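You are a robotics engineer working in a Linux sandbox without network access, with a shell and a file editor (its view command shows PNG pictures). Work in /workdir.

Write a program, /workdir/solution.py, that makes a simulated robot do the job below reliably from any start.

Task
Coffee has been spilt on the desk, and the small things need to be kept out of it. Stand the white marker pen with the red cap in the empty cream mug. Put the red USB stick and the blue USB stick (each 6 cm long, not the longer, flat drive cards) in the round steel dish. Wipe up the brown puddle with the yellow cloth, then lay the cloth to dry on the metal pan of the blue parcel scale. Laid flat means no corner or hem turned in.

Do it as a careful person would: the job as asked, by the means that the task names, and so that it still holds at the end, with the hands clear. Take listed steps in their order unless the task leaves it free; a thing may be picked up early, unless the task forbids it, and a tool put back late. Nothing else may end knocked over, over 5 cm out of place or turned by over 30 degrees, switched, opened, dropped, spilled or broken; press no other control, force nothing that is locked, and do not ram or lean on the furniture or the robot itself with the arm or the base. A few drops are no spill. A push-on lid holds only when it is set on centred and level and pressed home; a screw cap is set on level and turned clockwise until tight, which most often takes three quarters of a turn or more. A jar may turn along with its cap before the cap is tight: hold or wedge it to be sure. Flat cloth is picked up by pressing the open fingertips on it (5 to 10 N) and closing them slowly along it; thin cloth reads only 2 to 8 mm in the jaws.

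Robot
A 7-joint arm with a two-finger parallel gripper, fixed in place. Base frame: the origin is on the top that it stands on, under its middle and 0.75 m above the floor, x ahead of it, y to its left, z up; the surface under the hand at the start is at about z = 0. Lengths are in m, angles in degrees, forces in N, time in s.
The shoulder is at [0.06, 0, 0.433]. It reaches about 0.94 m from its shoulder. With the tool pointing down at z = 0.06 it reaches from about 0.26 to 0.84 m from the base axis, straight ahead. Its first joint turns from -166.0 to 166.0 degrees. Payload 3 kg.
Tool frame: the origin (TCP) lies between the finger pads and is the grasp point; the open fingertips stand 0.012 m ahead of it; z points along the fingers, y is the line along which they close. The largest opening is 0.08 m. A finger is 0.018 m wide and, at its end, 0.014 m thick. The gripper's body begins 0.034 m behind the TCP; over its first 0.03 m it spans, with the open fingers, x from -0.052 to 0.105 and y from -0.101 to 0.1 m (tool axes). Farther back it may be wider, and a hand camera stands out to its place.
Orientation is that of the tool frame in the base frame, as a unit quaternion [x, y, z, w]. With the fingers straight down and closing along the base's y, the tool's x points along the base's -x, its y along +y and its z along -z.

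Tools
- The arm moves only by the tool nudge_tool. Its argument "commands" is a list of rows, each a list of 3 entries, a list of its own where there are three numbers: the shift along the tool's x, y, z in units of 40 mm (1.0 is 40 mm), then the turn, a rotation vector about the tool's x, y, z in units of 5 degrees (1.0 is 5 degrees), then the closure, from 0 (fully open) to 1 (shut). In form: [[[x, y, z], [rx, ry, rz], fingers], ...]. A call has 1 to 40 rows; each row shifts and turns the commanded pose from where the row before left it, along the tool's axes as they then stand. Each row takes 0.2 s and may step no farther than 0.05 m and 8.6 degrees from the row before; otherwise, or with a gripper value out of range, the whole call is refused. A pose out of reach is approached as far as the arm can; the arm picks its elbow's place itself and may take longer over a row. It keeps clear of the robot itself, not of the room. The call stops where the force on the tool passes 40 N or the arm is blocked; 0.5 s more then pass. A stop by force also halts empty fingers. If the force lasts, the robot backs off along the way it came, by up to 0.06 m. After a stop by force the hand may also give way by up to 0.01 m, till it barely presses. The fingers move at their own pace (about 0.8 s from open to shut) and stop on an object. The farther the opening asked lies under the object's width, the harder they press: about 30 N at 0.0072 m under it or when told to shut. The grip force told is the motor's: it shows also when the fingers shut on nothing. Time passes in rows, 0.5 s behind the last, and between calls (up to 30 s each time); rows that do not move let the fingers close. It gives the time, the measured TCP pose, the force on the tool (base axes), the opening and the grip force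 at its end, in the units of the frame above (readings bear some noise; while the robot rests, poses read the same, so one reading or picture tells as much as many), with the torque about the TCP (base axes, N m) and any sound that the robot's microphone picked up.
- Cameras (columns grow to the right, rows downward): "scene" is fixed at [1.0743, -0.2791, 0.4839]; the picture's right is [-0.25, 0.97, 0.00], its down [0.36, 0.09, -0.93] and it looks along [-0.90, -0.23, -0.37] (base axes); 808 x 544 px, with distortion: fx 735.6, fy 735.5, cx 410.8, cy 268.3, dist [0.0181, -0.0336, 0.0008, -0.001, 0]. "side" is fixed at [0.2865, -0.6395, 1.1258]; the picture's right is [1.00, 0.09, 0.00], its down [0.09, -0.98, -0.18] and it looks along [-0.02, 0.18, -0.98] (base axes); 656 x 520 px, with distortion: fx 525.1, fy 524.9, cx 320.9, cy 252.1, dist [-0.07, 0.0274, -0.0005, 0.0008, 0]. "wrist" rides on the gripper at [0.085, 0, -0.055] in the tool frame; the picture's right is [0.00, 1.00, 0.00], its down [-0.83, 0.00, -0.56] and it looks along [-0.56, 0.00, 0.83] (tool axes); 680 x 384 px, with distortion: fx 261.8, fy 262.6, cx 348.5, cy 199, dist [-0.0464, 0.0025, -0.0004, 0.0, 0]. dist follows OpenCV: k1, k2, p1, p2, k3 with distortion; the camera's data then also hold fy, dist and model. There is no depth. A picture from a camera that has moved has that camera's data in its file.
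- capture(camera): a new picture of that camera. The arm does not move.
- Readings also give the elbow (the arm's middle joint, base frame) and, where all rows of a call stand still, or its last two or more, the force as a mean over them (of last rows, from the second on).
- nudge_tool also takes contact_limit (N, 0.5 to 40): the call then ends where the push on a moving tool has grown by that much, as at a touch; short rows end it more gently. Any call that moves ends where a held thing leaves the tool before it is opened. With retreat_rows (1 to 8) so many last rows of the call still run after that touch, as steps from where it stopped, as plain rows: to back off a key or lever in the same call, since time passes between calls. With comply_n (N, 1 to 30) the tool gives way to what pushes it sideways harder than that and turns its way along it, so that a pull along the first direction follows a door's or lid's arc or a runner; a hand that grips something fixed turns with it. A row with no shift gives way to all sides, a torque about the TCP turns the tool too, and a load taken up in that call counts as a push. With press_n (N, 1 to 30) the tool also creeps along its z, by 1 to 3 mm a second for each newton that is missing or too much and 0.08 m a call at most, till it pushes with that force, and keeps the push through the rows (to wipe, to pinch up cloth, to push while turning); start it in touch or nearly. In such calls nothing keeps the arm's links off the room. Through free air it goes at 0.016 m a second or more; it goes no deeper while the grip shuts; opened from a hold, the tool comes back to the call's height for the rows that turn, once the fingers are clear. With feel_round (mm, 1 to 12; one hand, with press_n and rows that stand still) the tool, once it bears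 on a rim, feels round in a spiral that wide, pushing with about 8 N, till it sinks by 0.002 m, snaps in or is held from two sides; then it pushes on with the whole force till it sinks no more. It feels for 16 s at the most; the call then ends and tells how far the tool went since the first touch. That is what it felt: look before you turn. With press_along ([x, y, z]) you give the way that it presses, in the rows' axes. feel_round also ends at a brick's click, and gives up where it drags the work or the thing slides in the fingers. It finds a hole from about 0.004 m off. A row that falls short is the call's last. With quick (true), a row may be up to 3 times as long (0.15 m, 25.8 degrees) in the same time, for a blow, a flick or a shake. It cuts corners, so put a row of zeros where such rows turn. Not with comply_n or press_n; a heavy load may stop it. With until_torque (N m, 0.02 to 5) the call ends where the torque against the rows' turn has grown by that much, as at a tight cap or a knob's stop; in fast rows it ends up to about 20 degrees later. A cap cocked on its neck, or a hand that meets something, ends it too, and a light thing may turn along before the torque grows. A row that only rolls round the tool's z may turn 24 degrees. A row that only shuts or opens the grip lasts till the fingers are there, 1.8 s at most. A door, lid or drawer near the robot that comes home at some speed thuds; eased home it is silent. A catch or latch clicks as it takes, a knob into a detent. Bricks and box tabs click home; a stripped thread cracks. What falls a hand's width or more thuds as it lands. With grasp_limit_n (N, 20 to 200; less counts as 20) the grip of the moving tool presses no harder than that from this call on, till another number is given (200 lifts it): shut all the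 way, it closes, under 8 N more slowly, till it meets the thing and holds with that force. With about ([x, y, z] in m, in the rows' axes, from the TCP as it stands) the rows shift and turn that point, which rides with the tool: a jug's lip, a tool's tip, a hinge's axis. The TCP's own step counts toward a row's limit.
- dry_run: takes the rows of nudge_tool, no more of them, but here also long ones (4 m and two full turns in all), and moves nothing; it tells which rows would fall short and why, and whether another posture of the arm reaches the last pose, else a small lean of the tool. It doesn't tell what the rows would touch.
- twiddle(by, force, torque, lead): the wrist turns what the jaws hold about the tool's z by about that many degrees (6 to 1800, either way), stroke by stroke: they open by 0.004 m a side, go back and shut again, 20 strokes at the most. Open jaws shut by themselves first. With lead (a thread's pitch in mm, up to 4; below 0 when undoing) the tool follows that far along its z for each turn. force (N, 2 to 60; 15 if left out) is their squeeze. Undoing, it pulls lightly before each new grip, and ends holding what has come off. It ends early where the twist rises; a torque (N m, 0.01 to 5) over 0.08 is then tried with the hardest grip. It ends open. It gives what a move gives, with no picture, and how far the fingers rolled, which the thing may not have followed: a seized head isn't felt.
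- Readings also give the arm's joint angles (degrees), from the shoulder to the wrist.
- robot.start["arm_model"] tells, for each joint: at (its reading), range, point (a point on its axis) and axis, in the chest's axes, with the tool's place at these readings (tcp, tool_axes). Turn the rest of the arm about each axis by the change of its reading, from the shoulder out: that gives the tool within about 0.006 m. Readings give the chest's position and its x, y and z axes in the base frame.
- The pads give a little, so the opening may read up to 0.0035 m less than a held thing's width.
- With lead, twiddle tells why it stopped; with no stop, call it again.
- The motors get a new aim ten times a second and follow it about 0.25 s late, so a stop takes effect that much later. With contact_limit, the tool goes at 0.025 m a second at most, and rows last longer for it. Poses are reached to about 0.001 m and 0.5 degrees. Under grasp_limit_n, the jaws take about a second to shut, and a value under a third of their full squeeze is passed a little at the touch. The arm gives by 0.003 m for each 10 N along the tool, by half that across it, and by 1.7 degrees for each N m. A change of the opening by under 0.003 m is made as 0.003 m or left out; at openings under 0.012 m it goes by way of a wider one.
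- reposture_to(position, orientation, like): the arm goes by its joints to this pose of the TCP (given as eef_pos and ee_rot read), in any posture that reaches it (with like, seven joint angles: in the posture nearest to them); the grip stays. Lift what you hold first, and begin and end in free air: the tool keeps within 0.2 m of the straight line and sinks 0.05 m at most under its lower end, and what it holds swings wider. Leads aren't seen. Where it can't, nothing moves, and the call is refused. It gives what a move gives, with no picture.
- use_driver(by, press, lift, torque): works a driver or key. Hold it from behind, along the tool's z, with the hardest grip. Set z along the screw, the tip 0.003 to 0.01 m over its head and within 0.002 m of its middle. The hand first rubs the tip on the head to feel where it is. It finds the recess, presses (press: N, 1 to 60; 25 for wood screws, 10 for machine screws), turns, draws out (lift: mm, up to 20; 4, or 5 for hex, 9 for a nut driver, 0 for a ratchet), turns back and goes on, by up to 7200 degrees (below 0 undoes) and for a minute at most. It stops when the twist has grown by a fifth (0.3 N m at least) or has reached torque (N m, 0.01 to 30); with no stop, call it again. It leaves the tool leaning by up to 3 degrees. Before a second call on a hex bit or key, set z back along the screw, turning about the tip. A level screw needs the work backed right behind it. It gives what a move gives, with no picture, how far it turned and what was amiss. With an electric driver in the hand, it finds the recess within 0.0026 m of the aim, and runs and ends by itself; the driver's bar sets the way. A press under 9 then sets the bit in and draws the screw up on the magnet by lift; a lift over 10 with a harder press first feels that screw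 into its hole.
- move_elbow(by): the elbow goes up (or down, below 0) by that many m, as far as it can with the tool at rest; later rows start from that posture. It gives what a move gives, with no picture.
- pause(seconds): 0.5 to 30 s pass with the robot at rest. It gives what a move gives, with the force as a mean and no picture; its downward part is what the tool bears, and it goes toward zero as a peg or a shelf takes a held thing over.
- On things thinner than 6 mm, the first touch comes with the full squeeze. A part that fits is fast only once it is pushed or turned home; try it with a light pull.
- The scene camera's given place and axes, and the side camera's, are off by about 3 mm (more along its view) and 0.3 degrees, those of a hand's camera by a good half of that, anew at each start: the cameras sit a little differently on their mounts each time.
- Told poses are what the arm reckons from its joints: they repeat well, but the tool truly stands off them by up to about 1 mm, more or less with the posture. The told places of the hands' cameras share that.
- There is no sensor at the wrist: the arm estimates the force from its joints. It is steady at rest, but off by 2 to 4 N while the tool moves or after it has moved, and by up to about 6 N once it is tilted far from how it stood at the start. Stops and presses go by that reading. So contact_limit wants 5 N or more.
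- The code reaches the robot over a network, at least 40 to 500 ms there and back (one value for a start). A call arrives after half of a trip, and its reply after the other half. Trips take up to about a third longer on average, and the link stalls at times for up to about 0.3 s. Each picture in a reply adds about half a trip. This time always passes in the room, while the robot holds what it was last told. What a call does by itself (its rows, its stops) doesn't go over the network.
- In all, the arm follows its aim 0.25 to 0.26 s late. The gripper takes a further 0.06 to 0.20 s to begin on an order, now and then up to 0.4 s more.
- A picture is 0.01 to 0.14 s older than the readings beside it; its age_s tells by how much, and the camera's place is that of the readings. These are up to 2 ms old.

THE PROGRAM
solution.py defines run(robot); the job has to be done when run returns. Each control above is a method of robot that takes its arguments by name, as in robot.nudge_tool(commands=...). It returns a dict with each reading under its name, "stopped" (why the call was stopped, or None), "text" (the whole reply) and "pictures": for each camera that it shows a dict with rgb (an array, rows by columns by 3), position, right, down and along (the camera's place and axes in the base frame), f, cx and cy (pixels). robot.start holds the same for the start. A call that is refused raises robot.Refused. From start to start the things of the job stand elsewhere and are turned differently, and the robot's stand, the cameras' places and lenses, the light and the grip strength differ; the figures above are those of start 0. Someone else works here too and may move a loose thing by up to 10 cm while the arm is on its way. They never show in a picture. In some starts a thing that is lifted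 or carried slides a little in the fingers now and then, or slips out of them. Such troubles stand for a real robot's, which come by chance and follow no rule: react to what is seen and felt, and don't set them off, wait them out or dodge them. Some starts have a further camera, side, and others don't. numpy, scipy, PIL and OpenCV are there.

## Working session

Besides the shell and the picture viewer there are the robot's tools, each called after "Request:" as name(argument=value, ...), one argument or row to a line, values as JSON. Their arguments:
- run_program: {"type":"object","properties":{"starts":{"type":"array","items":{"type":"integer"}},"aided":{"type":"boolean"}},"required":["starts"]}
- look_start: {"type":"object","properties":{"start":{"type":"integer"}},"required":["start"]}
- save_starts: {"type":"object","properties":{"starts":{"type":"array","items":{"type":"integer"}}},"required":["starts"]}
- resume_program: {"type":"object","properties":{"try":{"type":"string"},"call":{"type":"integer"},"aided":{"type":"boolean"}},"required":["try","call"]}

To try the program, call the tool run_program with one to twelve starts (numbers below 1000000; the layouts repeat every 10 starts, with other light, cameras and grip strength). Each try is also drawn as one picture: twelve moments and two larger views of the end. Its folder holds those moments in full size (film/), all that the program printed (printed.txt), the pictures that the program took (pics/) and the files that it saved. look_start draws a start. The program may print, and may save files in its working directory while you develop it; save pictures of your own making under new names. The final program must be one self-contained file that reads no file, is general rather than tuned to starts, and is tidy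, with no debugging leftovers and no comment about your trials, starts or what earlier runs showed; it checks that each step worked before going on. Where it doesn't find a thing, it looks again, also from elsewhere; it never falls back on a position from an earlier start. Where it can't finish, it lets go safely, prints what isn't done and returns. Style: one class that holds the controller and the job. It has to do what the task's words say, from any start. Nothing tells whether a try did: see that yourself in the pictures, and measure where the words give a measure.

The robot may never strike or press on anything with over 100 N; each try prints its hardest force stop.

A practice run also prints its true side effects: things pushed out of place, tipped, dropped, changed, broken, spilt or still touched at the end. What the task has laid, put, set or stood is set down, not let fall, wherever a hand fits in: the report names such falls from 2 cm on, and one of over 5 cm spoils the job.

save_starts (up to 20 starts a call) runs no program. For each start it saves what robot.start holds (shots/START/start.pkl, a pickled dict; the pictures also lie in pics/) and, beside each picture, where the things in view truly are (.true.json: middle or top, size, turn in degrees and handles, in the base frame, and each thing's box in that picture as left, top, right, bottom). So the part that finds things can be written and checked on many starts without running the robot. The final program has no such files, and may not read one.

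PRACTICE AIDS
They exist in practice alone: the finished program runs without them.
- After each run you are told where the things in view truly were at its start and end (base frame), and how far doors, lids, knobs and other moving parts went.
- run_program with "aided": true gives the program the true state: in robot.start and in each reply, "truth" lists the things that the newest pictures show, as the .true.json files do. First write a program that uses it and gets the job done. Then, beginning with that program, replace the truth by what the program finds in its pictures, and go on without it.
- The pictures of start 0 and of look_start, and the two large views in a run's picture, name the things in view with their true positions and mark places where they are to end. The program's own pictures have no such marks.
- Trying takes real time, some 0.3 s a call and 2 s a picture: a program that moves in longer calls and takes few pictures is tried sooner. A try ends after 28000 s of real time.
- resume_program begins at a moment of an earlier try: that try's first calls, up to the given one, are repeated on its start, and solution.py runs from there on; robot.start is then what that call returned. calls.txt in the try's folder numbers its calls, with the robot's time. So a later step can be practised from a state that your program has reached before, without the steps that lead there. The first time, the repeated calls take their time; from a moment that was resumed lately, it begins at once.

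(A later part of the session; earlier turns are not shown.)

```bash
cd /workdir && cat src/a_head.py src/b_vision.py
```

```text
"""Clear a marker and two USB sticks off a desk, wipe up a puddle and lay the cloth on a scale.

Things are found with the hand's camera, in pictures redrawn as seen from straight above at the
height of the feature that is sought. Grasps are chosen for their clearance from what the camera
has seen, and every step is checked by sight or by feel before the next one begins.
Lengths are in m and angles in degrees, in the robot's base frame unless said otherwise.
"""
from itertools import combinations, permutations, product
from types import SimpleNamespace as Record

import cv2
import numpy as np
from scipy import ndimage
from scipy.signal import fftconvolve
from scipy.spatial import cKDTree
from scipy.spatial.transform import Rotation

UP = np.array([0.0, 0.0, 1.0])

# The things of the job.
MARKER_LENGTH, MARKER_RADIUS = 0.135, 0.009
MARKER_CAP_AT, MARKER_PLUG_AT = 0.044, -0.064    # middles of its two red parts, from its middle
MARKER_CAP, MARKER_PLUG = 0.047, 0.0085          # their lengths
STICK_BODY, STICK_HEIGHT = (0.045, 0.018), 0.009
STICK_REACH = 0.036                              # from the middle of its body to the end of its plug
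MUG_RADIUS, MUG_RIM, MUG_FLOOR = 0.039, 0.095, 0.007
DISH_RADIUS, DISH_RIM, DISH_FLOOR = 0.073, 0.042, 0.014
PAN_SIZE, PAN_TOP = (0.160, 0.166), 0.032         # towards the scale's panel, and across
PANEL_DEPTH, PANEL_TOP = 0.047, 0.022
CLOTH_SIDE, CLOTH_THICK = 0.157, 0.004

# The robot.
FULL_GAP = 0.08
FINGERTIP = 0.012                                 # how far the fingertips stand ahead of the TCP
STAND = Record(x=(-0.25, 0.145), y=(-0.125, 0.21), top=0.10)


# ---------------------------------------------------------------------------------- geometry

def unit(angle):
    """The level unit vector with this heading."""
    return np.array([np.cos(np.radians(angle)), np.sin(np.radians(angle)), 0.0])


def heading(vector):
    return float(np.degrees(np.arctan2(vector[1], vector[0])))


def wrap(angle, period=360.0):
    return (angle + period / 2) % period - period / 2


def at_height(point, z):
    return np.array([point[0], point[1], z], float)


def apart(a, b):
    """The level distance between two points."""
    return float(np.hypot(a[0] - b[0], a[1] - b[1]))


# ---------------------------------------------------------------------------------- pictures

def project(picture, points):
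    """Pixel columns and rows of points; far outside the picture for those out of view."""
    rays = np.asarray(points, float) - picture["position"]
    depth = rays @ picture["along"]
    ahead = depth > 1e-3
    depth = np.where(ahead, depth, 1.0)
    x, y = rays @ picture["right"] / depth, rays @ picture["down"] / depth
    k1, k2, p1, p2, k3 = picture.get("dist", (0.0,) * 5)
    r2 = x * x + y * y
    gain = 1 + r2 * (k1 + r2 * (k2 + r2 * k3))
    u = picture["f"] * (x * gain + 2 * p1 * x * y + p2 * (r2 + 2 * x * x))
    v = picture.get("fy", picture["f"]) * (y * gain + p1 * (r2 + 2 * y * y) + 2 * p2 * x * y)
    pixels = np.stack([u + picture["cx"], v + picture["cy"]], axis=-1)
    return np.where((ahead & (r2 < 4.0))[..., None], pixels, -1e4)


def finger_mask(picture, position, rotation, gap):
    """The pixels of a hand picture that the fingers hide."""
    mask = np.zeros(picture["rgb"].shape[:2], np.uint8)
    sections = [(0.015, -0.002, 0.017, 0.012), (-0.008, -0.002, 0.018, 0.012),
                (-0.022, 0.004, 0.033, 0.014), (-0.04, 0.004, 0.036, 0.016)]
    for side in (-1, 1):
        for pair in zip(sections, sections[1:]):
            corners = [(x, side * (gap / 2 + y), z) for z, inner, outer, half in pair
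                       for x in (-half, half) for y in (inner, outer)]
            pixels = project(picture, position + np.array(corners) @ rotation.T)
            pixels = pixels[pixels[:, 0] > -1e3].astype(np.int32)
            if len(pixels) > 2:
                cv2.fillConvexPoly(mask, cv2.convexHull(pixels), 1)
    return mask > 0


def grey_gains(rgb):
    """Channel gains that turn the desk, the commonest nearly grey surface, truly grey."""
    pixels = cv2.blur(rgb.astype(np.float32), (7, 7))[::6, ::6].reshape(-1, 3)
    high, low = pixels.max(axis=1), pixels.min(axis=1)
    grey = pixels[(low > 20) & (high < 200) & (low > 0.72 * high)]
    if len(grey) < 100:
        return np.ones(3, np.float32)
    return np.median(grey.mean(axis=1, keepdims=True) / grey, axis=0).astype(np.float32)


def balanced(rgb, gains):
    """A white-balanced image; highlights are left alone, as their channels are clipped."""
    share = np.clip((250 - rgb.max(axis=2, keepdims=True).astype(np.float32)) / 50, 0, 1)
    return rgb * (1 + share * (gains - 1))


def square(centre, half, cell):
    """A square grid on the desk: columns run along x, rows along y."""
    return Record(origin=np.asarray(centre[:2], float) - half, cell=cell,
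                  size=int(round(2 * half / cell)) + 1)


def grid_point(grid, column, row, z):
    return at_height(grid.origin + grid.cell * np.array([column, row]), z)


def sample(image, grid, points):
    """The values of a grid's image at points."""
    cells = np.rint((np.asarray(points)[..., :2] - grid.origin) / grid.cell).astype(int)
    cells = np.clip(cells, 0, grid.size - 1)
    return image[cells[..., 1], cells[..., 0]]


def top_view(picture, grid, z):
    """The picture redrawn on the level plane at height z, and the cells that it shows."""
    steps = np.arange(grid.size) * grid.cell
    x, y = np.meshgrid(grid.origin[0] + steps, grid.origin[1] + steps)
    pixels = project(picture, np.stack([x, y, np.full_like(x, z)], axis=-1)).astype(np.float32)
    image = cv2.remap(picture["image"], pixels, None, cv2.INTER_LINEAR,
                      borderMode=cv2.BORDER_REPLICATE)
    shown = cv2.remap(picture["clear"].astype(np.uint8), pixels, None, cv2.INTER_NEAREST)
    return image, shown > 0


def shrink(mask, cells):
    return cv2.erode(mask.astype(np.uint8), disc(cells)) > 0


def grow(mask, cells):
    return cv2.dilate(mask.astype(np.uint8), disc(cells)) > 0


def disc(cells):
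    return cv2.getStructuringElement(cv2.MORPH_ELLIPSE, (2 * cells + 1, 2 * cells + 1))


# ---------------------------------------------------------------------------------- colours

def warmth(image):
    """Red level, saturation and hue (0 red, 1 yellow) of the warm colours in an image."""
    red, green, blue = cv2.split(cv2.GaussianBlur(image, (0, 0), 1.0))
    return red, (red - blue) / (red + 6), (green - blue) / np.maximum(red - blue, 1)


def is_red(image):
    """Red plastic, whether in shade or paled by glare."""
    level, saturation, hue = warmth(image)
    deep = ((level > 18) & (saturation > np.interp(level, (60, 200), (0.4, 0.22)))
            & (hue < np.interp(level, (40, 90), (0.27, 0.23))))
    pale = (level > 60) & (saturation > np.interp(level, (60, 200), (0.27, 0.16))) & (hue < 0.12)
    return deep | pale


def is_blue(image):
    red, green, blue = cv2.split(cv2.GaussianBlur(image, (0, 0), 1.0))
    least = np.interp(blue, (120, 230), (0.22, 0.15))
    return (blue - red > least * (blue + 6)) & (blue - green > 0.52 * (blue - red))


def is_slate(image):
    red, _, blue = cv2.split(cv2.GaussianBlur(image, (0, 0), 1.0))
    return blue - red > 0.07 * (blue + 6)


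def is_yellow(image):
    """The cloth, whether deep in shade, stained or washed out by the light."""
    level, saturation, hue = warmth(image)
    least = np.interp(level, (30, 60, 170, 210, 250), (0.62, 0.66, 0.55, 0.38, 0.3))
    deep = (level > 25) & (saturation > least) & (hue > np.interp(level, (170, 230), (0.56, 0.76)))
    return deep | ((saturation > np.interp(level, (100, 250), (0.5, 0.11))) & (hue > 0.92))


def is_lemon(image):
    """The clean cloth, as against things of a more orange yellow."""
    level, saturation, hue = warmth(image)
    pale = (level > 150) & (saturation > np.interp(level, (170, 250), (0.35, 0.18))) & (hue > 0.82)
    return pale | (is_yellow(image) & (hue > 0.78))


def is_brown(image):
    level, saturation, hue = warmth(image)
    return (level < 110) & (saturation > 0.33) & (hue > 0.1) & (hue < 0.52)


def is_beige(image):
    """Cream and beige: the mug, the floor and the walls."""
    _, saturation, hue = warmth(image)
    return (saturation > 0.14) & (hue > 0.4) & (hue < 1.1) & ~is_yellow(image)


def colour_share(pictures, colour, grid, z):
    """For each cell, the share of the pictures showing it that show it in this colour."""
    votes, count = np.zeros((2, grid.size, grid.size), np.float32)
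    for picture in pictures:
        image, shown = top_view(picture, grid, z)
        votes += colour(image) & shown
        count += shown
    return votes / np.maximum(count, 1), count


def blobs(mask, shown, grid, z, least_area):
    """The connected patches of a mask, each with its place, size and direction."""
    labels, _ = ndimage.label(mask & shown)
    inside = shrink(np.pad(shown[1:-1, 1:-1], 1), 2)
    found = []
    for number, box in enumerate(ndimage.find_objects(labels), 1):
        patch = ndimage.binary_fill_holes(labels[box] == number)
        area = patch.sum() * grid.cell ** 2
        if area < max(least_area, 3 * grid.cell ** 2):
            continue
        rows, columns = np.nonzero(patch)
        points = grid.origin + grid.cell * np.c_[columns + box[1].start, rows + box[0].start]
        spread, axes = np.linalg.eigh(np.cov(points.T))
        width, length = np.sqrt(12 * np.maximum(spread, 0))
        found.append(Record(centre=at_height(points.mean(axis=0), z), yaw=heading(axes[:, 1]),
                            length=length, width=width, area=area, points=points,
                            whole=bool(inside[box][patch].all())))
    return found


def colour_blobs(picture, colour, grid, z, least_area):
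    image, shown = top_view(picture, grid, z)
    return blobs(colour(image), shown, grid, z, least_area)


# ---------------------------------------------------------------------------------- outlines

def edge_field(pictures, grid, z):
    """The edges that the pictures agree on at height z, as doubled-angle complex numbers."""
    total = np.zeros((grid.size, grid.size), np.complex64)
    count = np.zeros(total.shape, np.float32)
    for picture in pictures:
        image, shown = top_view(picture, grid, z)
        shown = shrink(shown, 2)
        level = cv2.GaussianBlur(np.log(image + 12), (0, 0), 0.0012 / grid.cell)
        along_y, along_x = np.gradient(level, 1000 * grid.cell, axis=(0, 1))
        doubled = ((along_x + 1j * along_y) ** 2).mean(axis=2)
        total += shown * doubled / (np.abs(doubled) + 0.02 ** 2)
        count += shown
    return total / np.maximum(count, min(2, len(pictures)))


def outline_fit(field, weight, normal):
    """How well an outline, given by its weights and normals, fits at each cell: 1 at best."""
    kernel = weight * np.exp(-2j * normal) / weight.sum()
    return fftconvolve(field, kernel[::-1, ::-1], mode="same").real


def offsets(reach, cell):
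    steps = np.arange(-int(reach / cell) - 3, int(reach / cell) + 4) * cell
    return np.meshgrid(steps, steps)


def ring_fit(field, cell, radii):
    x, y = offsets(max(radii) + 0.003, cell)
    weight = sum(np.exp(-0.5 * ((np.hypot(x, y) - r) / (0.7 * cell)) ** 2) for r in radii)
    return outline_fit(field, weight, np.arctan2(y, x))


def rectangle_fit(field, cell, size, yaw):
    x, y = offsets(np.hypot(*size) / 2, cell)
    cos, sin, _ = unit(yaw)
    ends, sides = abs(cos * x + sin * y) - size[0] / 2, abs(cos * y - sin * x) - size[1] / 2
    weight = np.exp(-0.5 * (np.maximum(ends, sides) / (0.8 * cell)) ** 2)
    return outline_fit(field, weight, np.radians(yaw + 90 * (sides > ends)))


def peak(score, grid, z):
    row, column = np.unravel_index(np.argmax(score), score.shape)
    return Record(centre=grid_point(grid, column, row, z), score=float(score[row, column]))


def local_mean(image, radius, cell):
    kernel = disc(int(radius / cell)).astype(np.float32)
    return cv2.filter2D(image, -1, kernel / kernel.sum())


# ---------------------------------------------------------------------------------- things

def find_mug(pictures, grid):
    """The mug: a rim of the right size at the right height, and cream inside."""
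    rim = ring_fit(edge_field(pictures, grid, MUG_RIM - 0.001), grid.cell,
                   (MUG_RADIUS, MUG_RADIUS - 0.0045))
    cream = local_mean(colour_share(pictures, is_beige, grid, MUG_RIM)[0], 0.033, grid.cell)
    mug = peak(rim * np.clip(cream / 0.45, 0, 1), grid, MUG_RIM)
    return mug if mug.score > 0.4 else None


def find_dish(pictures, grid):
    """The dish: a rim of the right size at the right height."""
    rim = ring_fit(edge_field(pictures, grid, DISH_RIM - 0.001), grid.cell,
                   (DISH_RADIUS, DISH_RADIUS - 0.004))
    dish = peak(rim, grid, DISH_RIM)
    return dish if dish.score > 0.3 else None


def find_pan(pictures, grid):
    """The scale's pan; yaw points from its middle to the blue panel."""
    field = edge_field(pictures, grid, PAN_TOP - 0.001)

    def best(yaws, size):
        fits = [(peak(rectangle_fit(field, grid.cell, size, yaw), grid, PAN_TOP), yaw)
                for yaw in yaws]
        return max(fits, key=lambda fit: fit[0].score)

    pan, yaw = best(np.arange(0, 90, 2.5), (np.mean(PAN_SIZE),) * 2)
    slate, _ = colour_share(pictures, is_slate, grid, PANEL_TOP)
    low_edges = edge_field(pictures, grid, PANEL_TOP)

    def panel_fit(side):
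        strip = np.array([[pan.centre + out * unit(side) + across * unit(side + 90)
                           for across in np.arange(-0.075, 0.076, 0.003)]
                          for out in PAN_SIZE[0] / 2 + np.arange(0.01, PANEL_DEPTH + 0.004, 0.002)])
        lines = (sample(low_edges, grid, strip) * np.exp(-2j * np.radians(side))).real
        return sample(slate, grid, strip[6:]).mean() + lines[6:].mean()

    yaw = max(yaw + 90.0 * np.arange(4), key=panel_fit)
    pan, pan_yaw = best(yaw + np.arange(-2, 2.1, 0.5), PAN_SIZE)
    pan.yaw = wrap(pan_yaw)
    return pan if pan.score > 0.4 else None


def find_markers(picture, grid, z=MARKER_RADIUS):
    """Lying markers: a red cap, a pale barrel and a red plug in line; yaw points to the cap."""
    image, shown = top_view(picture, grid, z)
    reds = blobs(is_red(image), shown, grid, z, 25e-6)
    found = []
    for cap in reds:
        if not (0.03 < cap.length < 0.07 and 0.012 < cap.width < 0.036):
            continue
        for plug in reds:
            miss = abs(apart(cap.centre, plug.centre) - (MARKER_CAP_AT - MARKER_PLUG_AT))
            yaw = heading(cap.centre - plug.centre)
            if plug.area > 0.6 * cap.area or miss > 0.011 or abs(wrap(yaw - cap.yaw, 180)) > 25:
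                continue
            barrel = plug.centre + np.linspace(0.012, 0.075, 22)[:, None] * unit(yaw)
            pale = np.percentile(sample(image, grid, barrel)[:, 1], 25)
            if pale < min(45, 1.7 * np.median(sample(image, grid, cap.points)[:, 1])):
                continue
< truncated lines 355-365 >
...sition"])
    sideways /= np.linalg.norm(sideways, axis=2, keepdims=True)
    level = np.log(cv2.GaussianBlur(picture["image"], (0, 0), 0.8) + 12)
    steps = []
    for side in (-1, 1):
        inner, outer = (cv2.remap(level, project(picture, points + side * out * sideways).astype(
            np.float32), None, cv2.INTER_LINEAR) for out in MARKER_RADIUS + np.array([-0.001, 0.001]))
        steps.append(np.linalg.norm(outer - inner, axis=2))
    return np.mean(steps / (np.array(steps) + 0.3), axis=(0, 2))


def shared_patches(pictures, patches):
    """The patches that two pictures have in common, each placed in space and with its true area."""
    eye, lens = (np.asarray(picture["position"], float) for picture in pictures)
    for a, b in product(*patches):
        rays = np.c_[a.centre - eye, lens - b.centre]
        shares = np.linalg.lstsq(rays, lens - eye, rcond=None)[0]
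        point, miss = eye + shares[0] * rays[:, 0], np.linalg.norm(rays @ shares - lens + eye)
        if (a.whole and b.whole and miss < 0.0025 and -0.012 < point[2] < 0.15
                and abs(np.log(a.area / b.area)) < 0.7):
            yield Record(centre=point, yaw=a.yaw, area=a.area * shares[0] ** 2, miss=miss)


def triangulate_marker(pictures, grid):
    """The marker, level or not, from where pairs of pictures put its cap and its plug."""
    reds = [colour_blobs(picture, is_red, grid, MARKER_RADIUS, 25e-6) for picture in pictures]
    found = []
    for pair, patches in zip(combinations(pictures, 2), combinations(reds, 2)):
        for cap, plug in permutations(shared_patches(pair, patches), 2):
            span = cap.centre - plug.centre
            miss = abs(np.linalg.norm(span) - (MARKER_CAP_AT - MARKER_PLUG_AT))
            if (miss > 0.011 or plug.area > 0.8 * cap.area or not 300e-6 < cap.area < 1500e-6
                    or abs(wrap(heading(span) - cap.yaw, 180)) > 25 + 1000 * abs(span[2])):
                continue
            line = project(pair[0], plug.centre + np.linspace(0.1, 1.1, 30)[:, None] * span)
            green = cv2.remap(pair[0]["image"], line.astype(np.float32)[None], None,
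                              cv2.INTER_LINEAR)[0, :, 1]
            if np.percentile(green[:18], 25) > min(45, 1.7 * np.median(green[-7:])):
                found.append((miss + cap.miss + plug.miss, np.array([cap.centre, plug.centre])))
    if not found:
        return None
    _, best = min(found, key=lambda entry: entry[0])
    cap, plug = np.median([ends for _, ends in found if abs(ends - best).max() < 0.02], axis=0)
    axis = (cap - plug) / np.linalg.norm(cap - plug)
    centre = (cap + plug - (MARKER_CAP_AT + MARKER_PLUG_AT) * axis) / 2
    return Record(centre=centre, axis=axis, yaw=heading(axis), lift=centre[2] - MARKER_RADIUS,
                  top=max(cap[2], plug[2]))


def marker_in_hand(picture, pose, grip):
    """How the marker now sits in the fingers, judged by its red ends and its outline.

    A grip holds the marker's free tip and its axis in the tool's frame, and the lengths of the
    red parts at its free and its held end.
    """
    # Points in the plane midway between the fingers are written as z + x i.
    flat = np.array([1j, 0, 1])

    def in_tool(points):
        return np.stack([points.imag, 0 * points.real, points.real], axis=-1)

    def in_room(points, aside):
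        return pose[0] + (in_tool(points) + (0, aside, 0)) @ pose[1].T

    lens = (picture["position"] - pose[0]) @ pose[1] @ flat
    sights = np.arange(-75, 5, 0.25)
    rays = lens + 0.1 * np.exp(1j * np.radians(sights))
    pixels = project(picture, [in_room(rays, -0.0025), in_room(rays, 0.0025)]).astype(np.float32)
    level, saturation, hue = (cv2.remap(layer, pixels, None, cv2.INTER_NEAREST)
                              for layer in warmth(picture["image"]))
    red = ((level > 14) & (saturation > 0.25) & (hue < 0.4)).all(axis=0)
    tally = np.cumsum(np.where(red, 0.125, -0.125) * (level > 0).all(axis=0))

    turn, slide, shift = (values.ravel() for values in np.meshgrid(
        np.arange(-110, 111, 2), np.arange(-0.016, 0.031, 0.002), np.arange(-0.02, 0.021, 0.002)))
    swing = np.exp(1j * np.radians(turn))
    axis = grip.axis @ flat * swing
    tip = grip.tip @ flat * swing + (slide + 1j * shift) * axis
    butt = tip - MARKER_LENGTH * axis
    facing = 1j * axis * MARKER_RADIUS * np.sign(((lens - tip) / axis).imag)
    possible = (axis.real > -0.2) & (abs((tip / axis).imag) < 0.016)
    score = np.where(possible, -0.15 * abs(turn) ** 0.5 - 80 * np.hypot(slide, shift), -np.inf)
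    for end, inward in ((tip, -grip.reds[0]), (butt, grip.reds[1])):
        corners = end + [0.8 * facing, -0.8 * facing, facing + inward * axis]
        bounds = np.sort(np.angle(corners - lens, deg=True), axis=0)
        score += np.interp(bounds[-1], sights, tally) - np.interp(bounds[0], sights, tally)

    likely = np.argsort(score)[-1500:]
    outline = [barrel_fit(picture, in_room(butt[likely], aside), in_room(tip[likely], aside))
               for aside in np.linspace(-0.0028, 0.0028, 9)]
    best = likely[np.argmax(score[likely] + 12 * np.max(outline, axis=0))]
    return Record(tip=in_tool(tip[best]), axis=in_tool(axis[best]), reds=grip.reds)


def marker_foot(pictures, top):
    """Where the lower end stands of a marker whose upper end is at top."""
    feet = np.array([at_height(top, MUG_FLOOR) + out * unit(yaw)
                     for out in np.arange(0.002, 0.1, 0.003) for yaw in range(0, 360, 3)])
    tops = np.tile(top, (len(feet), 1))
    return feet[np.argmax(sum(barrel_fit(picture, tops, feet) for picture in pictures))]


def mug_in_view(picture, centre):
    """Whether a picture from close beside the mug shows its wall where that should be."""
    beside = unit(heading(centre - picture["position"]) + 90)
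    points = [at_height(centre, z) + out * beside
              for z in (0.03, 0.045, 0.06) for out in (-0.024, -0.018, 0.018, 0.024)]
    cream = is_beige(picture["image"]) | is_yellow(picture["image"])
    pixels = project(picture, points).astype(np.float32)[None]
    seen = cv2.remap((picture["clear"] & ~cream).astype(np.uint8), pixels, None, cv2.INTER_NEAREST)
    return seen.mean() < 0.45


def find_sticks(picture, colour, grid, z=STICK_HEIGHT / 2):
    """Patches of a colour that have the size of a USB stick's body, the best fitting first."""
    found = []
    for blob in colour_blobs(picture, colour, grid, z, 300e-6):
        ray = blob.centre - picture["position"]
        smear = 0.7 * STICK_HEIGHT * ray / abs(ray[2])
        long = blob.length - np.hypot(STICK_BODY[0], smear @ unit(blob.yaw))
        wide = blob.width - STICK_BODY[1] - abs(smear @ unit(blob.yaw + 90))
        blob.misfit = abs(long) + abs(wide)
        if -0.011 < long < 0.013 and -0.011 < wide < 0.008:
            found.append(blob)
    return sorted(found, key=lambda stick: stick.misfit)


def agree(sightings):
    """Merge sightings of the same thing; those seen most often come first."""
    groups = []
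    for sighting in sorted(sightings, key=lambda s: s.misfit):
        for group in groups:
            if apart(group[0].centre, sighting.centre) < 0.015:
                group.append(sighting)
                break
        else:
            groups.append([sighting])
    return [group[0] for group in sorted(groups, key=len, reverse=True)]


def find_cloth(pictures, grid, z=CLOTH_THICK, colour=is_yellow):
    """The yellow patch that is most like the cloth; yaw runs along one of its hems.

    spread is near 1 if it lies flat, and less if a corner or a hem is turned in.
    """
    share, count = colour_share(pictures, colour, grid, z)
    cells = max(1, round(0.003 / grid.cell))
    mask = grow(shrink(shrink(grow(share >= 0.5, cells), cells), cells), cells)
    patches = [patch for patch in blobs(mask, count > 0, grid, z, 0.15 * CLOTH_SIDE ** 2)
               if patch.area < 1.5 * CLOTH_SIDE ** 2]
    for patch in patches:
        patch.misfit = abs(patch.length - CLOTH_SIDE) + abs(patch.width - CLOTH_SIDE)
    if not patches:
        return None
    cloth = min(patches, key=lambda patch: patch.misfit)
    hull = cv2.convexHull(cloth.points.astype(np.float32))
    cloth.outline = cv2.approxPolyDP(hull, 0.001, True)[:, 0]
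    if len(cloth.outline) < 4:
        return None
    corners = max(map(np.array, combinations(cloth.outline, 4)), key=cv2.contourArea)
    spans = [apart(corners[first], corners[first - 1]) for first in range(4)]
    spans += [apart(*corners[first::2]) / np.sqrt(2) for first in (0, 1)]
    cloth.spread = min(min(spans) / CLOTH_SIDE, cloth.area / CLOTH_SIDE ** 2)
    sides = (cloth.outline - np.roll(cloth.outline, 1, axis=0)) @ (1, 1j)
    cloth.yaw = max(range(90), key=lambda yaw: abs(sides) @ np.exp(
        -(wrap(np.angle(sides, deg=True) - yaw, 90) / 14) ** 2))
    return cloth


def hem_offset(cloth, origin, outward):
    """How far from a point the hem lies that faces a heading."""
    points = cloth.points - origin[:2]
    strips = np.rint(points @ unit(outward + 90)[:2] / 0.008)
    reach = points @ unit(outward)[:2]
    return np.percentile([reach[strips == strip].max() for strip in np.unique(strips)], 65)


def cloth_middle(cloth, support=None):
    """Midway between the hems; a hem that hangs off the support centred there does not count."""
    origin = cloth.centre if support is None else at_height(support, cloth.centre[2])
    middle = origin
    for yaw in (cloth.yaw, cloth.yaw + 90):
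        ahead, behind = hem_offset(cloth, origin, yaw), hem_offset(cloth, origin, yaw + 180)
        if support is not None and max(ahead, behind) > CLOTH_SIDE / 2 + 0.015:
            offset = np.sign(ahead - behind) * (CLOTH_SIDE / 2 - min(ahead, behind))
        else:
            offset = (ahead - behind) / 2
        middle = middle + offset * unit(yaw)
    return middle


def fold_side(cloth, middle):
    """The heading of the hem or corner where the cloth falls most short of a square."""
    def lack(turn):
        reach = (cloth.outline - middle[:2]) @ unit(cloth.yaw + turn)[:2]
        return CLOTH_SIDE / 2 * abs(unit(turn)).sum() - reach.max()

    return cloth.yaw + max(range(0, 360, 45), key=lack)


def depth_inside(cloth, point):
    """How far inside the cloth's outline a point lies."""
    return cv2.pointPolygonTest(cloth.outline, (float(point[0]), float(point[1])), True)


def find_stains(pictures, grid, least_area):
    """Brown patches on the desk, the largest first."""
    share, count = colour_share(pictures, is_brown, grid, 0.0)
    mask = grow(shrink(share >= 0.5, 1), 1)
    stains = blobs(mask, count >= min(2, len(pictures)), grid, 0.0, least_area)
    return sorted(stains, key=lambda stain: -stain.area)


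# ---------------------------------------------------------------------------------- the room

def raised_points(pictures):
    """Points on things that stand above the desk, by stereo from pictures taken side by side."""
    first = pictures[0]
    eye = np.asarray(first["position"], float)
    cell = eye[2] / 170
    grid = square(eye + 1.3 * eye[2] * np.asarray(first["along"]), 300 * cell, cell)

    def detail(picture):
        image, shown = top_view(picture, grid, 0.0)
        level = np.log(image + 12)
        fine = cv2.GaussianBlur(level, (0, 0), 0.8) - cv2.GaussianBlur(level, (0, 0), 3.0)
        return fine * shrink(shown, 4)[..., None]

    def power(a, b):
        return cv2.blur(cv2.transform(a * b, np.full((1, 3), 1 / 3)), (7, 7))

    reference, *others = [detail(picture) for picture in pictures]
    own = power(reference, reference)
    heights = eye[2] * (1 - 1 / np.arange(0.94, eye[2] / max(eye[2] - 0.15, 0.4 * eye[2]), 0.025))
    marked = np.nonzero((own > 0.04 ** 2) & ((reference ** 2).mean(axis=2) > 0.6 * own))
    match = np.ones((len(heights), len(marked[0])), np.float32)
    for picture, other in zip(pictures[1:], others):
        lens = np.asarray(picture["position"], float)
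        for layer, z in zip(match, heights):
            near, far = 1 - z / eye[2], lens[2] / (lens[2] - z)
            corner = lens[:2] + far * (eye[:2] + near * (grid.origin - eye[:2]) - lens[:2])
            warp = np.c_[near * far * np.eye(2), (corner - grid.origin) / cell]
            moved = cv2.warpAffine(other, warp, own.shape,
                                   flags=cv2.INTER_LINEAR | cv2.WARP_INVERSE_MAP)
            likeness = 2 * power(reference, moved) / (own + power(moved, moved) + 2e-4)
            np.minimum(layer, likeness[marked], out=layer)
    level, best = match.argmax(axis=0), match.max(axis=0)
    rival = np.where(abs(np.arange(len(heights))[:, None] - level) > 4, match, 0).max(axis=0)
    z = heights[level][:, None]
    places = eye[:2] + (grid.origin + cell * np.c_[marked[::-1]] - eye[:2]) * (1 - z / eye[2])
    points = np.c_[places, z][(best > 0.72) & (best > rival + 0.2) & (heights[level] > 0.014)]
    points = clustered(clustered(points, 0.009, 12), 0.02, 30)
    return clustered(np.unique(np.rint(points / 0.003), axis=0) * 0.003, 0.03, 12)


def clustered(points, radius, least):
    """Those of the points that have company."""
    if not len(points):
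        return points
    return points[cKDTree(points).query_ball_point(points, radius, return_length=True) >= least]


def desk_edges(pictures, grid):
    """The edges of the desk that are in view, each as an outward normal and an offset along it."""
    beige, count = colour_share(pictures, is_beige, grid, 0.0)
    beyond = grow(shrink(beige > 0.6, 5), 5)
    desk = grow(shrink((beige <= 0.6) & (count > 0), 3), 3)
    border = grid.origin + grid.cell * np.argwhere(grow(beyond, 1) & grow(desk, 1))[:, ::-1]
    top = grid.origin + grid.cell * np.argwhere(desk & (count > 1))[:, ::-1]
    if not len(border) or not len(top):
        return []

    def edge(angle):
        normal = unit(angle)[:2]
        facing = border[sample(beyond, grid, border + 0.012 * normal)] @ normal
        facing = np.sort(facing[facing > np.percentile(top[::20] @ normal, 85)])
        if not len(facing):
            return Record(length=0.0)
        votes = np.searchsorted(facing, facing + 0.005) - np.searchsorted(facing, facing - 0.005)
        return Record(normal=unit(angle), offset=facing[votes.argmax()],
                      length=votes.max() * grid.cell / 2)

    longest = max(np.arange(0, 360, 0.5), key=lambda angle: edge(angle).length)
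    return [side for side in map(edge, longest + 90.0 * np.arange(4)) if side.length > 0.08]


def common_patch(pictures, colour, centre, radius, heights):
    """Where, near a centre, the pictures agree best on a patch of a colour."""
    grid = square(centre, radius, 0.001)
    patches = []
    for z in heights:
        share, count = colour_share(pictures, colour, grid, z)
        patches += blobs((share > 0.6) & (disc(grid.size // 2) > 0), count > 1, grid, z, 40e-6)
    return max(patches, key=lambda patch: patch.area / (pictures[0]["position"] - patch.centre)[2] ** 2,
               default=None)
```

```bash
cd /workdir && sed -n 290,308p src/b_vision.py; cat src/c_arm.py; sed -n 1,330p src/d_job.py
```

```text
                continue
            barrel = plug.centre + np.linspace(0.012, 0.075, 22)[:, None] * unit(yaw)
            pale = np.percentile(sample(image, grid, barrel)[:, 1], 25)
            if pale < min(45, 1.7 * np.median(sample(image, grid, cap.points)[:, 1])):
                continue
            middle = (cap.centre + plug.centre - (MARKER_CAP_AT + MARKER_PLUG_AT) * unit(yaw)) / 2
            found.append(Record(centre=middle, yaw=yaw, whole=cap.whole and plug.whole,
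                                misfit=miss + abs(cap.width - 0.02) + 0.3 / pale))
    return sorted(found, key=lambda marker: marker.misfit)


def barrel_fit(picture, ends, others):
    """From 0 to 1, how sharply a picture shows both sides of a marker between each pair of ends."""
    axes = (others - ends)[:, None]
    points = ends[:, None] + np.linspace(0.2, 0.92, 12)[:, None] * axes
    sideways = np.cross(axes, points - picture["position"])
    sideways /= np.linalg.norm(sideways, axis=2, keepdims=True)
    level = np.log(cv2.GaussianBlur(picture["image"], (0, 0), 0.8) + 12)
    steps = []

# ---------------------------------------------------------------------------------- the arm
# A pose is a pair: the TCP's position, and a matrix whose columns are the tool's axes.

def hand(yaw, pitch=0.0):
    """Fingers down with the camera looking towards yaw; pitch swings them to the camera's side."""
    return Rotation.from_euler("ZY", [yaw, 180 + pitch], degrees=True).as_matrix()


def shifted(pose, by):
    return pose[0] + by, pose[1]


def alike(a, b, distance, angle):
    """Whether two poses are within a distance and an angle of each other."""
    return (np.linalg.norm(a[0] - b[0]) < distance
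            and (a[1] * b[1]).sum() > 1 + 2 * np.cos(np.radians(angle)))


def grasp_plan(point, lift, yaw, pitch, gap):
    """A grasp with the pads about a point, and the fingertips just over a surface at height lift."""
    rotation = hand(yaw, pitch)
    cos, sin, _ = unit(abs(pitch))
    z = lift + 0.0015 + FINGERTIP * cos + 0.0105 * sin
    grasp = (point - rotation[:, 2] * (z - point[2]) / cos, rotation)
    near = shifted(grasp, 0.045 * UP)
    above = shifted(near, -0.03 * rotation[:, 2])
    return Record(grasp=grasp, near=near, above=above, gap=gap, pitch=pitch,
                  poses=[above, grasp, above], tight=[(grasp, hand_balls(gap))],
                  tips=placed(hand_balls(gap)[[0, 2]], grasp))


def arm_model(readings):
    model = readings["arm_model"]
    axes, chest = np.array(model["axis"]), np.array(readings["chest position"])
    return Record(at=np.array(model["at"]), limits=np.array(model["range"]), chest=chest,
                  points=np.array(model["point"]), axes=axes, tcp=np.array(model["tcp"]),
                  tool=np.array(model["tool_axes"]).T, shoulder=chest + model["point"][0],
                  crosses=[np.cross(np.eye(3), axis / np.linalg.norm(axis)) for axis in axes])


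def bearing(arm, point):
    return heading(point - arm.shoulder)


def posture(arm, joints):
    """The tool's pose and each joint's point and axis at these joint angles."""
    turn, shift, points, axes = np.eye(3), arm.chest, [], []
    for point, axis, cross, angle in zip(arm.points, arm.axes, arm.crosses,
                                         np.radians(joints - arm.at)):
        points.append(turn @ point + shift)
        axes.append(turn @ axis)
        turn = turn + turn @ (np.sin(angle) * cross + (1 - np.cos(angle)) * cross @ cross)
        shift = points[-1] - turn @ point
    return Record(joints=joints, pose=(turn @ arm.tcp + shift, turn @ arm.tool),
                  points=np.array(points), axes=np.array(axes))


def follow(arm, state, pose):
    """The posture that reaches a nearby pose with the least motion, or None."""
    for _ in range(14):
        twist = pose[1] @ state.pose[1].T
        error = np.r_[pose[0] - state.pose[0], 0.1 * (twist - twist.T)[[2, 0, 1], [1, 2, 0]]]
        if np.linalg.norm(error) < 0.002:
            return state
        jacobian = np.c_[np.cross(state.axes, state.pose[0] - state.points), 0.2 * state.axes].T
        ease = np.clip(abs(arm.limits - state.joints[:, None]).min(axis=1) / 15, 0.15, 1)
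        step = ease * (jacobian.T @ np.linalg.solve(ease * jacobian @ jacobian.T + 2e-4 * np.eye(6),
                                                    error))
        step = np.degrees(step) / max(1.0, abs(step).max() / 0.4)
        state = posture(arm, np.clip(state.joints + step, *arm.limits.T))
    return None


def tilt_and_roll(arm, pose):
    """The tool's tilt as a rotation vector, and about how far the wrist is rolled from its middle."""
    axis = np.cross(-UP, pose[1][:, 2])
    tilt = axis * np.arccos(np.clip(-pose[1][2, 2], -1, 1)) / max(np.linalg.norm(axis), 1e-9)
    yaw = heading(-Rotation.from_rotvec(-tilt).apply(pose[1][:, 0]))
    return tilt, wrap(yaw - bearing(arm, pose[0]) + arm.limits[-1].mean())


def between(arm, start, goal, stride, turn):
    """Poses from start (left out) to goal, turning the way round that the wrist allows."""
    def split(pose):
        tilt, roll = tilt_and_roll(arm, pose)
        return np.r_[pose[0], tilt, np.radians(roll + bearing(arm, pose[0]) - arm.limits[-1].mean())]

    a, b = split(start), split(goal)
    if abs(b[6] - a[6]) > np.radians(335):
        b[6] -= np.sign(b[6] - a[6]) * 2 * np.pi
    swing = np.degrees(np.linalg.norm(b[3:6] - a[3:6]) + abs(b[6] - a[6]))
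    count = int(np.ceil(max(np.linalg.norm(b[:3] - a[:3]) / stride, swing / turn, 1)))
    steps = np.linspace(a, b, count + 1)[1:]
    turns = Rotation.from_rotvec(steps[:, 3:6]) * Rotation.from_rotvec(steps[:, 6:] * UP)
    return list(zip(steps[:, :3], turns.as_matrix() @ hand(0)))


def along(arm, poses, stride, turn):
    return [pose for start, goal in zip(poses, poses[1:])
            for pose in between(arm, start, goal, stride, turn)]


def hand_balls(gap):
    """Balls (x, y, z in the tool's frame, and radius) that stand for the hand and its camera."""
    balls = [(0, side * (gap / 2 + out), z, radius) for side in (-1, 1)
             for out, z, radius in ((0.007, 0.004, 0.009), (0.016, -0.018, 0.013))]
    balls += [(0, y, -0.054, 0.021) for y in np.linspace(-0.084, 0.084, 9)]
    balls += [(0, y, -0.082, 0.029) for y in np.linspace(-0.075, 0.075, 7)]
    balls += [(-0.036, 0, -0.052, 0.02), (-0.036, 0, -0.075, 0.02),
              (0.093, 0, -0.062, 0.026), (0.055, 0, -0.085, 0.016),
              (0, 0.08, -0.12, 0.026), (-0.052, -0.052, -0.14, 0.032),
              (0, 0, -0.13, 0.052), (0, 0, -0.19, 0.058), (0, 0, -0.24, 0.058)]
    return np.array(balls)


def arm_balls(state):
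    """Balls that stand for the wrist, the forearm and the elbow."""
    elbow, wrist = state.points[3], state.points[5]
    knee = wrist - state.axes[4] * ((wrist - elbow) @ state.axes[4])
    balls = [np.r_[wrist + share * (knee - wrist), 0.065] for share in (0, 0.25, 0.5, 0.75)]
    balls += [np.r_[wrist + 0.075 * state.axes[5], 0.055], np.r_[elbow, 0.11]]
    return np.array(balls)


def marker_balls(grip):
    return np.array([np.r_[grip.tip - back * grip.axis, MARKER_RADIUS]
                     for back in np.linspace(MARKER_RADIUS, MARKER_LENGTH - MARKER_RADIUS, 9)])


def placed(balls, pose):
    return np.c_[pose[0] + balls[:, :3] @ pose[1].T, balls[:, 3]]


def ring(centre, radius, z):
    return np.array([at_height(centre, z) + radius * unit(angle)
                     for angle in np.arange(0, 360, np.degrees(0.005 / radius))])


def slab(centre, yaw, ahead, across, z):
    """Points that fill a level rectangle, given by its extents along and across a heading."""
    return np.array([at_height(centre, z) + a * unit(yaw) + b * unit(yaw + 90)
                     for a in np.linspace(*ahead, int(np.ptp(ahead) / 0.008) + 2)
                     for b in np.linspace(*across, int(np.ptp(across) / 0.008) + 2)])


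def columns_under(points):
    """The given points, thinned out, and all that lies between them and the desk."""
    points = points[np.argsort(-points[:, 2])]
    tops = points[np.unique(np.rint(points[:, :2] / 0.005), axis=0, return_index=True)[1]]
    layers = np.vstack([tops - drop * UP for drop in np.arange(0, tops[:, 2].max(), 0.01)])
    return layers[layers[:, 2] > 0]


# ---------------------------------------------------------------------------------- the job

STICKS = {"red stick": is_red, "blue stick": is_blue}
LOW_THINGS = {"dish": 0.085, "pan": 0.11, "cloth": 0.09, "puddle": 0.08}    # and their radii
FINDERS = {"mug": find_mug, "dish": find_dish, "pan": find_pan}

# Views of the desk: distance from the shoulder, bearing from the cloth's and heading from that
# bearing (both counted towards the back of the desk), height and pitch.
STATIONS = ((0.36, 0, 0, 0.25, 25), (0.58, 2, 0, 0.24, 15), (0.58, 27, 0, 0.22, 15),
            (0.55, 27, 38, 0.24, -12), (0.38, 32, 15, 0.25, 15))
MORE_STATIONS = ((0.32, 55, 0, 0.25, 25), (0.32, -25, 0, 0.25, 28), (0.5, -14, 40, 0.24, 15),
                 (0.66, 14, 50, 0.2, 10))

SHELF = Record(depth=0.25, underside=0.56)        # head room to leave along a wall
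WALL_GAP = 0.02                                   # from the desk's edge to a wall behind it
OVER_ALL = 0.18                                   # a TCP this high clears all that is on the desk
TOUCH = 6.0                                       # N
MOST_ROLL = 55                                    # of the upper arm; beyond it the elbow flips
PINCH_INSET, PINCH_GAP = 0.026, 0.028             # where and how the cloth is picked up
DRAG_ON = (0.085, 0.085, 0.058)                   # heights: lifted, at the far end, and let go
DRAG_OFF = (0.065, 0.032, 0.026)
SLIDE_GAP = 0.06                                  # opening of the fingers that slide it
WET_BIAS = 0.025                                  # from its middle to where it balances when wet
UNROLL = 0.06                                     # a slide this long draws out what is tucked under
FLAT = 0.89                                       # least spread of a cloth that lies flat


class DeskTidier:
    """Drives the arm and does the job. A step that goes wrong raises RuntimeError."""

    def __init__(self, robot):
        self.robot = robot
        self.readings = robot.start
        self.arm = arm_model(robot.start)
        self.gap = FULL_GAP          # the opening asked of the fingers
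        self.held = None             # what is in the fingers
        self.handled = set()         # all that has been in them
        self.chosen = None           # the last pose of the plan being carried out
        self.failed = []             # those of plans that went wrong
        self.stubs = []              # places where the fingertips could not come down
        self.trail = [self.pose]     # the poses of the last move
        self.bumps = 0               # how often the arm has run into something
        self.mount = None            # one hand picture with the tool's pose, to place the fingers
        self.gains = {}              # white balance of each camera
        self.panorama = []           # first pictures of the room
        self.overview = []           # pictures of the whole desk
        self.toward = None           # the cloth's bearing at the start
        self.middle = None           # of the part of the desk that the job is on
        self.back = None             # +1 if the back of the desk lies anticlockwise, else -1
        self.edges, self.walls = [], []
        self.wet_hem = None          # the heading of the cloth's side that went over the puddle first
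        self.things = {}             # where each thing was last seen
        self.raised = np.zeros((0, 3))
        self.obstacles = None
        self.map_obstacles()

    # ------------------------------------------------------------------------------ moving

    @property
    def pose(self):
        return (np.array(self.readings["eef_pos"]),
                Rotation.from_quat(self.readings["ee_rot"]).as_matrix())

    def rows(self, poses, stride, turn):
        """The rows that take the tool through these poses."""
        rows, last = [], self.pose
        for pose in along(self.arm, [last, *poses], stride, turn):
            twist = Rotation.from_matrix(last[1].T @ pose[1]).as_rotvec(degrees=True)
            rows.append([(last[1].T @ (pose[0] - last[0]) / 0.04).tolist(), (twist / 5).tolist(),
                         1 - self.gap / FULL_GAP])
            last = pose
        return rows

    def send(self, rows, **options):
        """Run rows; tell whether they ended at the touch that contact_limit asks for."""
        for part in (rows[first:first + 40] for first in range(0, len(rows), 40)):
            self.readings = self.robot.nudge_tool(commands=part, **options)
            stop = self.readings["stopped"]
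            if stop and "force on the tool" in stop and "contact_limit" in options:
                return True
            if stop and "left the tool" in stop:
                if self.held:
                    self.lose()
            elif stop:
                self.back_off()
                raise RuntimeError("the arm ran into something")
        return False

    def back_off(self):
        """Go back a little along the way that ended in a bump."""
        self.bumps += 1
        position, rotation = self.pose
        here = np.argmin([np.linalg.norm(p - position) + 0.1 * np.linalg.norm(r - rotation)
                          for p, r in self.trail])
        rows = self.rows([self.trail[max(here - 2, 0)]], 0.02, 8.0)
        self.readings = self.robot.nudge_tool(commands=rows)

    def move(self, *poses, stride=0.04, turn=8.0, **options):
        self.trail = [self.pose, *along(self.arm, [self.pose, *poses], 0.02, 5.0)]
        return self.send(self.rows(poses, stride, turn), **options)

    def travel(self, goal, stride=0.04):
        """Go to a pose over whatever stands in between."""
        for _ in range(2):
            self.move(*self.route(self.pose, goal, self.body()), stride=stride)
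            if alike(self.pose, goal, 0.003, 2):
                break
        else:
            self.move(goal, stride=stride)
        if not alike(self.pose, goal, 0.008, 4):
            raise RuntimeError("the arm fell short of its goal")
        self.check_hold()

    def lower(self, goal, expected=0.0):
        """Feel the way to a pose and tell how far short of it a touch stopped the tool.

        The force reading is rough, so a touch earlier than expected has to be felt twice.
        """
        short = np.inf
        for _ in range(6):
            if not self.move(goal, stride=0.004, contact_limit=TOUCH):
                return 0.0
            before, short = short, self.pose[0][2] - goal[0][2]
            if short < expected + 0.002 or before - short < 0.003:
                break
        return short

    def set_gap(self, gap, rows=1, **options):
        openings = np.linspace(min(self.readings["finger_gap"], FULL_GAP), gap, rows + 1)[1:]
        self.gap = gap
        self.send([[[0, 0, 0], [0, 0, 0], float(np.clip(1 - opening / FULL_GAP, 0, 1))]
                   for opening in openings], **options)

    def rise(self, z=OVER_ALL):
        position, rotation = self.pose
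        if position[2] < z - 0.005:
            self.move((at_height(position, z), rotation), stride=0.03)

    def raise_elbow(self):
        """The elbow sags sideways as the hand turns; right it where there is room overhead."""
        outward = bearing(self.arm, self.pose[0])
        sag = abs((self.readings["elbow"] - self.arm.shoulder) @ unit(outward + 90))
        free = all(wall.offset - self.pose[0] @ wall.normal > SHELF.depth + 0.05
                   for wall in self.walls)
        if sag > 0.07 and free:
            try:
                self.readings = self.robot.move_elbow(by=0.15)
            except self.robot.Refused:
                return

    def unwind(self):
        """Work near the base winds up the shoulder or the wrist; undo that in the open."""
        position, rotation = self.pose
        home = at_height(self.arm.shoulder, 0.3) + 0.42 * unit(self.toward)
        swing = Rotation.from_euler("z", self.toward - bearing(self.arm, position), degrees=True)
        self.move(*self.route(self.pose, (home, swing.as_matrix() @ rotation), self.body()))
        try:
            self.readings = self.robot.reposture_to(
                position=home.tolist(), like=[self.toward, 0, 0, 148, 0, 40, 0],
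                orientation=Rotation.from_matrix(hand(self.toward)).as_quat().tolist())
        except self.robot.Refused:
            return
        self.check_hold()

    # ------------------------------------------------------------------------------ holding

    def take(self, name, width, balls):
        """Note what the shut fingers hold, if their opening fits its width."""
        if not width[0] < self.readings["finger_gap"] < width[1]:
            raise RuntimeError(f"the fingers did not get the {name}")
        self.held = Record(name=name, width=width, balls=balls,
                           origin=None if name == "cloth" else self.pose)
        self.handled.add(name)

    def check_hold(self):
        if self.held and self.readings["finger_gap"] < self.held.width[0]:
            self.lose()

    def lose(self):
        name, self.held = self.held.name, None
        self.things[name] = Record(centre=at_height(self.pose[0], 0.0))
        raise RuntimeError(f"the {name} slipped out of the fingers")

    def release(self, by):
        self.held = None
        self.set_gap(min(self.readings["finger_gap"] + by, FULL_GAP), rows=3)

    def let_go(self, pose=None):
        """Set down whatever is held, at a pose or else right below, and lift the open hand clear."""
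        if self.held:
            position, rotation = self.pose
            pose = pose or (at_height(position, self.surface(position, 0.04) + 0.024), rotation)
            if apart(position, pose[0]) > 0.025:
                self.rise(0.24 if self.held.name == "marker" else OVER_ALL)
                below = pose[0][2] - placed(self.held.balls, pose)[:, 2].min()
                self.travel(shifted(pose, (0.03 + below) * UP), stride=0.03)
            self.lower(pose, expected=0.006)
        if self.gap < PINCH_GAP:
            self.release(0.02)
        self.rise()

    # ------------------------------------------------------------------------------ planning

    def map_obstacles(self):
        """Gather all that the arm has to keep clear of."""
        for name in LOW_THINGS.keys() & self.things.keys():
            self.unmap(self.things[name].centre, LOW_THINGS[name])
        lows, highs = np.transpose([STAND.x, STAND.y])
        places = self.raised[:, :2]
        raised = self.raised[((places < lows - 0.015) | (places > highs + 0.015)).any(axis=1)]
        tall = raised[:, 2] > 0.06
        parts = [slab((0, 0), 0, STAND.x, STAND.y, STAND.top)]
        for name, thing in self.things.items():
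            if name == "mug":
                parts.append(ring(thing.centre, MUG_RADIUS, MUG_RIM))
                tall &= np.linalg.norm(raised[:, :2] - thing.centre[:2], axis=1) > 0.09
            elif name == "standing marker":
                parts.append(ring(thing.centre, 0.012, MUG_FLOOR + MARKER_LENGTH))
            elif name == "dish":
                parts.append(ring(thing.centre, DISH_RADIUS - 0.002, DISH_RIM))
                parts.append(ring(thing.centre, DISH_RADIUS - 0.015, DISH_FLOOR - 0.003))
            elif name == "pan":
                half = np.array(PAN_SIZE) / 2
                parts.append(slab(thing.centre, thing.yaw, (-half[0], half[0] + PANEL_DEPTH),
                                  (-half[1], half[1]), PAN_TOP))
        # The tops of tall things are often thin, dark or out of view.
        raised[tall, 2] = 0.135
        self.obstacles = cKDTree(columns_under(np.vstack([raised, *parts])))

    def unmap(self, centre, radius):
        self.raised = self.raised[np.linalg.norm(self.raised[:, :2] - centre[:2], axis=1) > radius]

    def body(self, gap=None, load=None):
        """Balls for the hand and its load, as they are now unless given."""
        if gap is None:
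            gap, load = self.readings["finger_gap"], self.held.balls if self.held else None
        return hand_balls(gap) if load is None else np.vstack([hand_balls(gap), load])

    def clearances(self, balls):
        """How far each ball is from the nearest obstacle, wall or shelf."""
        room = self.obstacles.query(balls[:, :3], distance_upper_bound=0.15)[0]
        for wall in self.walls:
            ahead = wall.offset + WALL_GAP - balls[:, :3] @ wall.normal
            shelf = np.hypot(np.maximum(ahead - SHELF.depth, 0),
                             np.maximum(SHELF.underside - balls[:, 2], 0))
            room = np.minimum(room, np.minimum(ahead, shelf))
        return room - balls[:, 3]

    def crowding(self, balls):
        """A cost that is 0 with 3 cm to spare all round, 9 at a graze and steep beyond."""
        lack = np.maximum(0.03 - self.clearances(balls).min(), 0) / 0.01
        return lack ** 2 + 10 * max(lack - 3, 0)

    def route(self, start, goal, body):
        """The lowest way from one pose to another that keeps the hand and its load clear."""
        def crowding(way):
            poses = along(self.arm, [start, *way], 0.02, 10)
            return self.crowding(np.vstack([placed(body, pose) for pose in poses]))

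        ends = max(self.crowding(placed(body, pose)) for pose in (start, goal))
        low = min(start[0][2], goal[0][2])
        tried = []
        for z in [low, *np.arange(low + 0.03, 0.28, 0.03)]:
            way = [(at_height(p, z), r) for p, r in (start, goal) if p[2] < z - 0.004] + [goal]
            tried.append((crowding(way), way))
            if tried[-1][0] <= ends + 0.5:
                break
        return min(tried, key=lambda entry: entry[0])[1]

    def strain(self, state, poses):
        """The cost of taking the arm from a posture through poses; infinite if it cannot."""
        if any(abs(tilt_and_roll(self.arm, pose)[1]) > 168 for pose in poses):
            return np.inf
        states = [state]
        for pose in along(self.arm, [state.pose, *poses], 0.07, 16):
            states.append(follow(self.arm, states[-1], pose))
            if states[-1] is None:
                return np.inf
        balls = np.vstack([arm_balls(each) for each in states[1:]])
        if self.clearances(balls).min() < min(self.clearances(arm_balls(state)).min(), 0) - 0.008:
            return np.inf
        joints = np.array([each.joints for each in states])
        margin = abs(joints[1:, :, None] - self.arm.limits).min()
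        stretch = max(48 - joints[1:, 3].min(), 0)
        return (self.crowding(balls) + abs(np.diff(joints, axis=0)).sum() / 400
                + max(12 - margin, 0) / 3 + stretch / 4)

    def choose(self, plans):
        """The best plan that the arm can carry out, shunning those like one that has failed.

        A plan has a cost of its own, the poses to go through, and those among them (tight, each
        with the balls that are then at the tool) at which the hand has to fit in.
        """
        plans = list(plans)
        for plan in plans:
            plan.cost += sum(self.crowding(placed(body, pose)) for pose, body in plan.tight)
            plan.cost += sum(2.0 for pose in self.failed if alike(pose, plan.poses[-1], 0.02, 15))
        wound_up = abs(self.readings["joint angles"][2]) > MOST_ROLL
        plan = None if wound_up and not self.held else self.cheapest(plans)
        if plan is None and not self.held:
            self.unwind()
            plan = self.cheapest(plans)
        if plan is None:
            raise RuntimeError("the arm cannot get there")
        self.chosen = plan.poses[-1]
        return plan

    def cheapest(self, plans):
        """The plan that costs least once the strain on the arm is added; None if all are beyond it."""
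        waiting, ready, refused = sorted(plans, key=lambda plan: -plan.cost), [], 0
        start = posture(self.arm, np.array(self.readings["joint angles"]))
        while (waiting or ready) and refused < 30:
            if waiting and (not ready or waiting[-1].cost + 0.5 < ready[-1].total):
                plan = waiting.pop()
                plan.total = plan.cost + self.strain(start, plan.poses)
                if np.isfinite(plan.total):
                    ready = sorted([*ready, plan], key=lambda each: -each.total)
                continue
            plan = ready.pop()
            if self.in_reach(plan.poses):
                return plan
            refused += 1
        return None

    def in_reach(self, poses):
        rows = self.rows(poses, 0.3, 25)
        if len(rows) > 40:
            rows = self.rows(poses, 0.6, 60)
        try:
```

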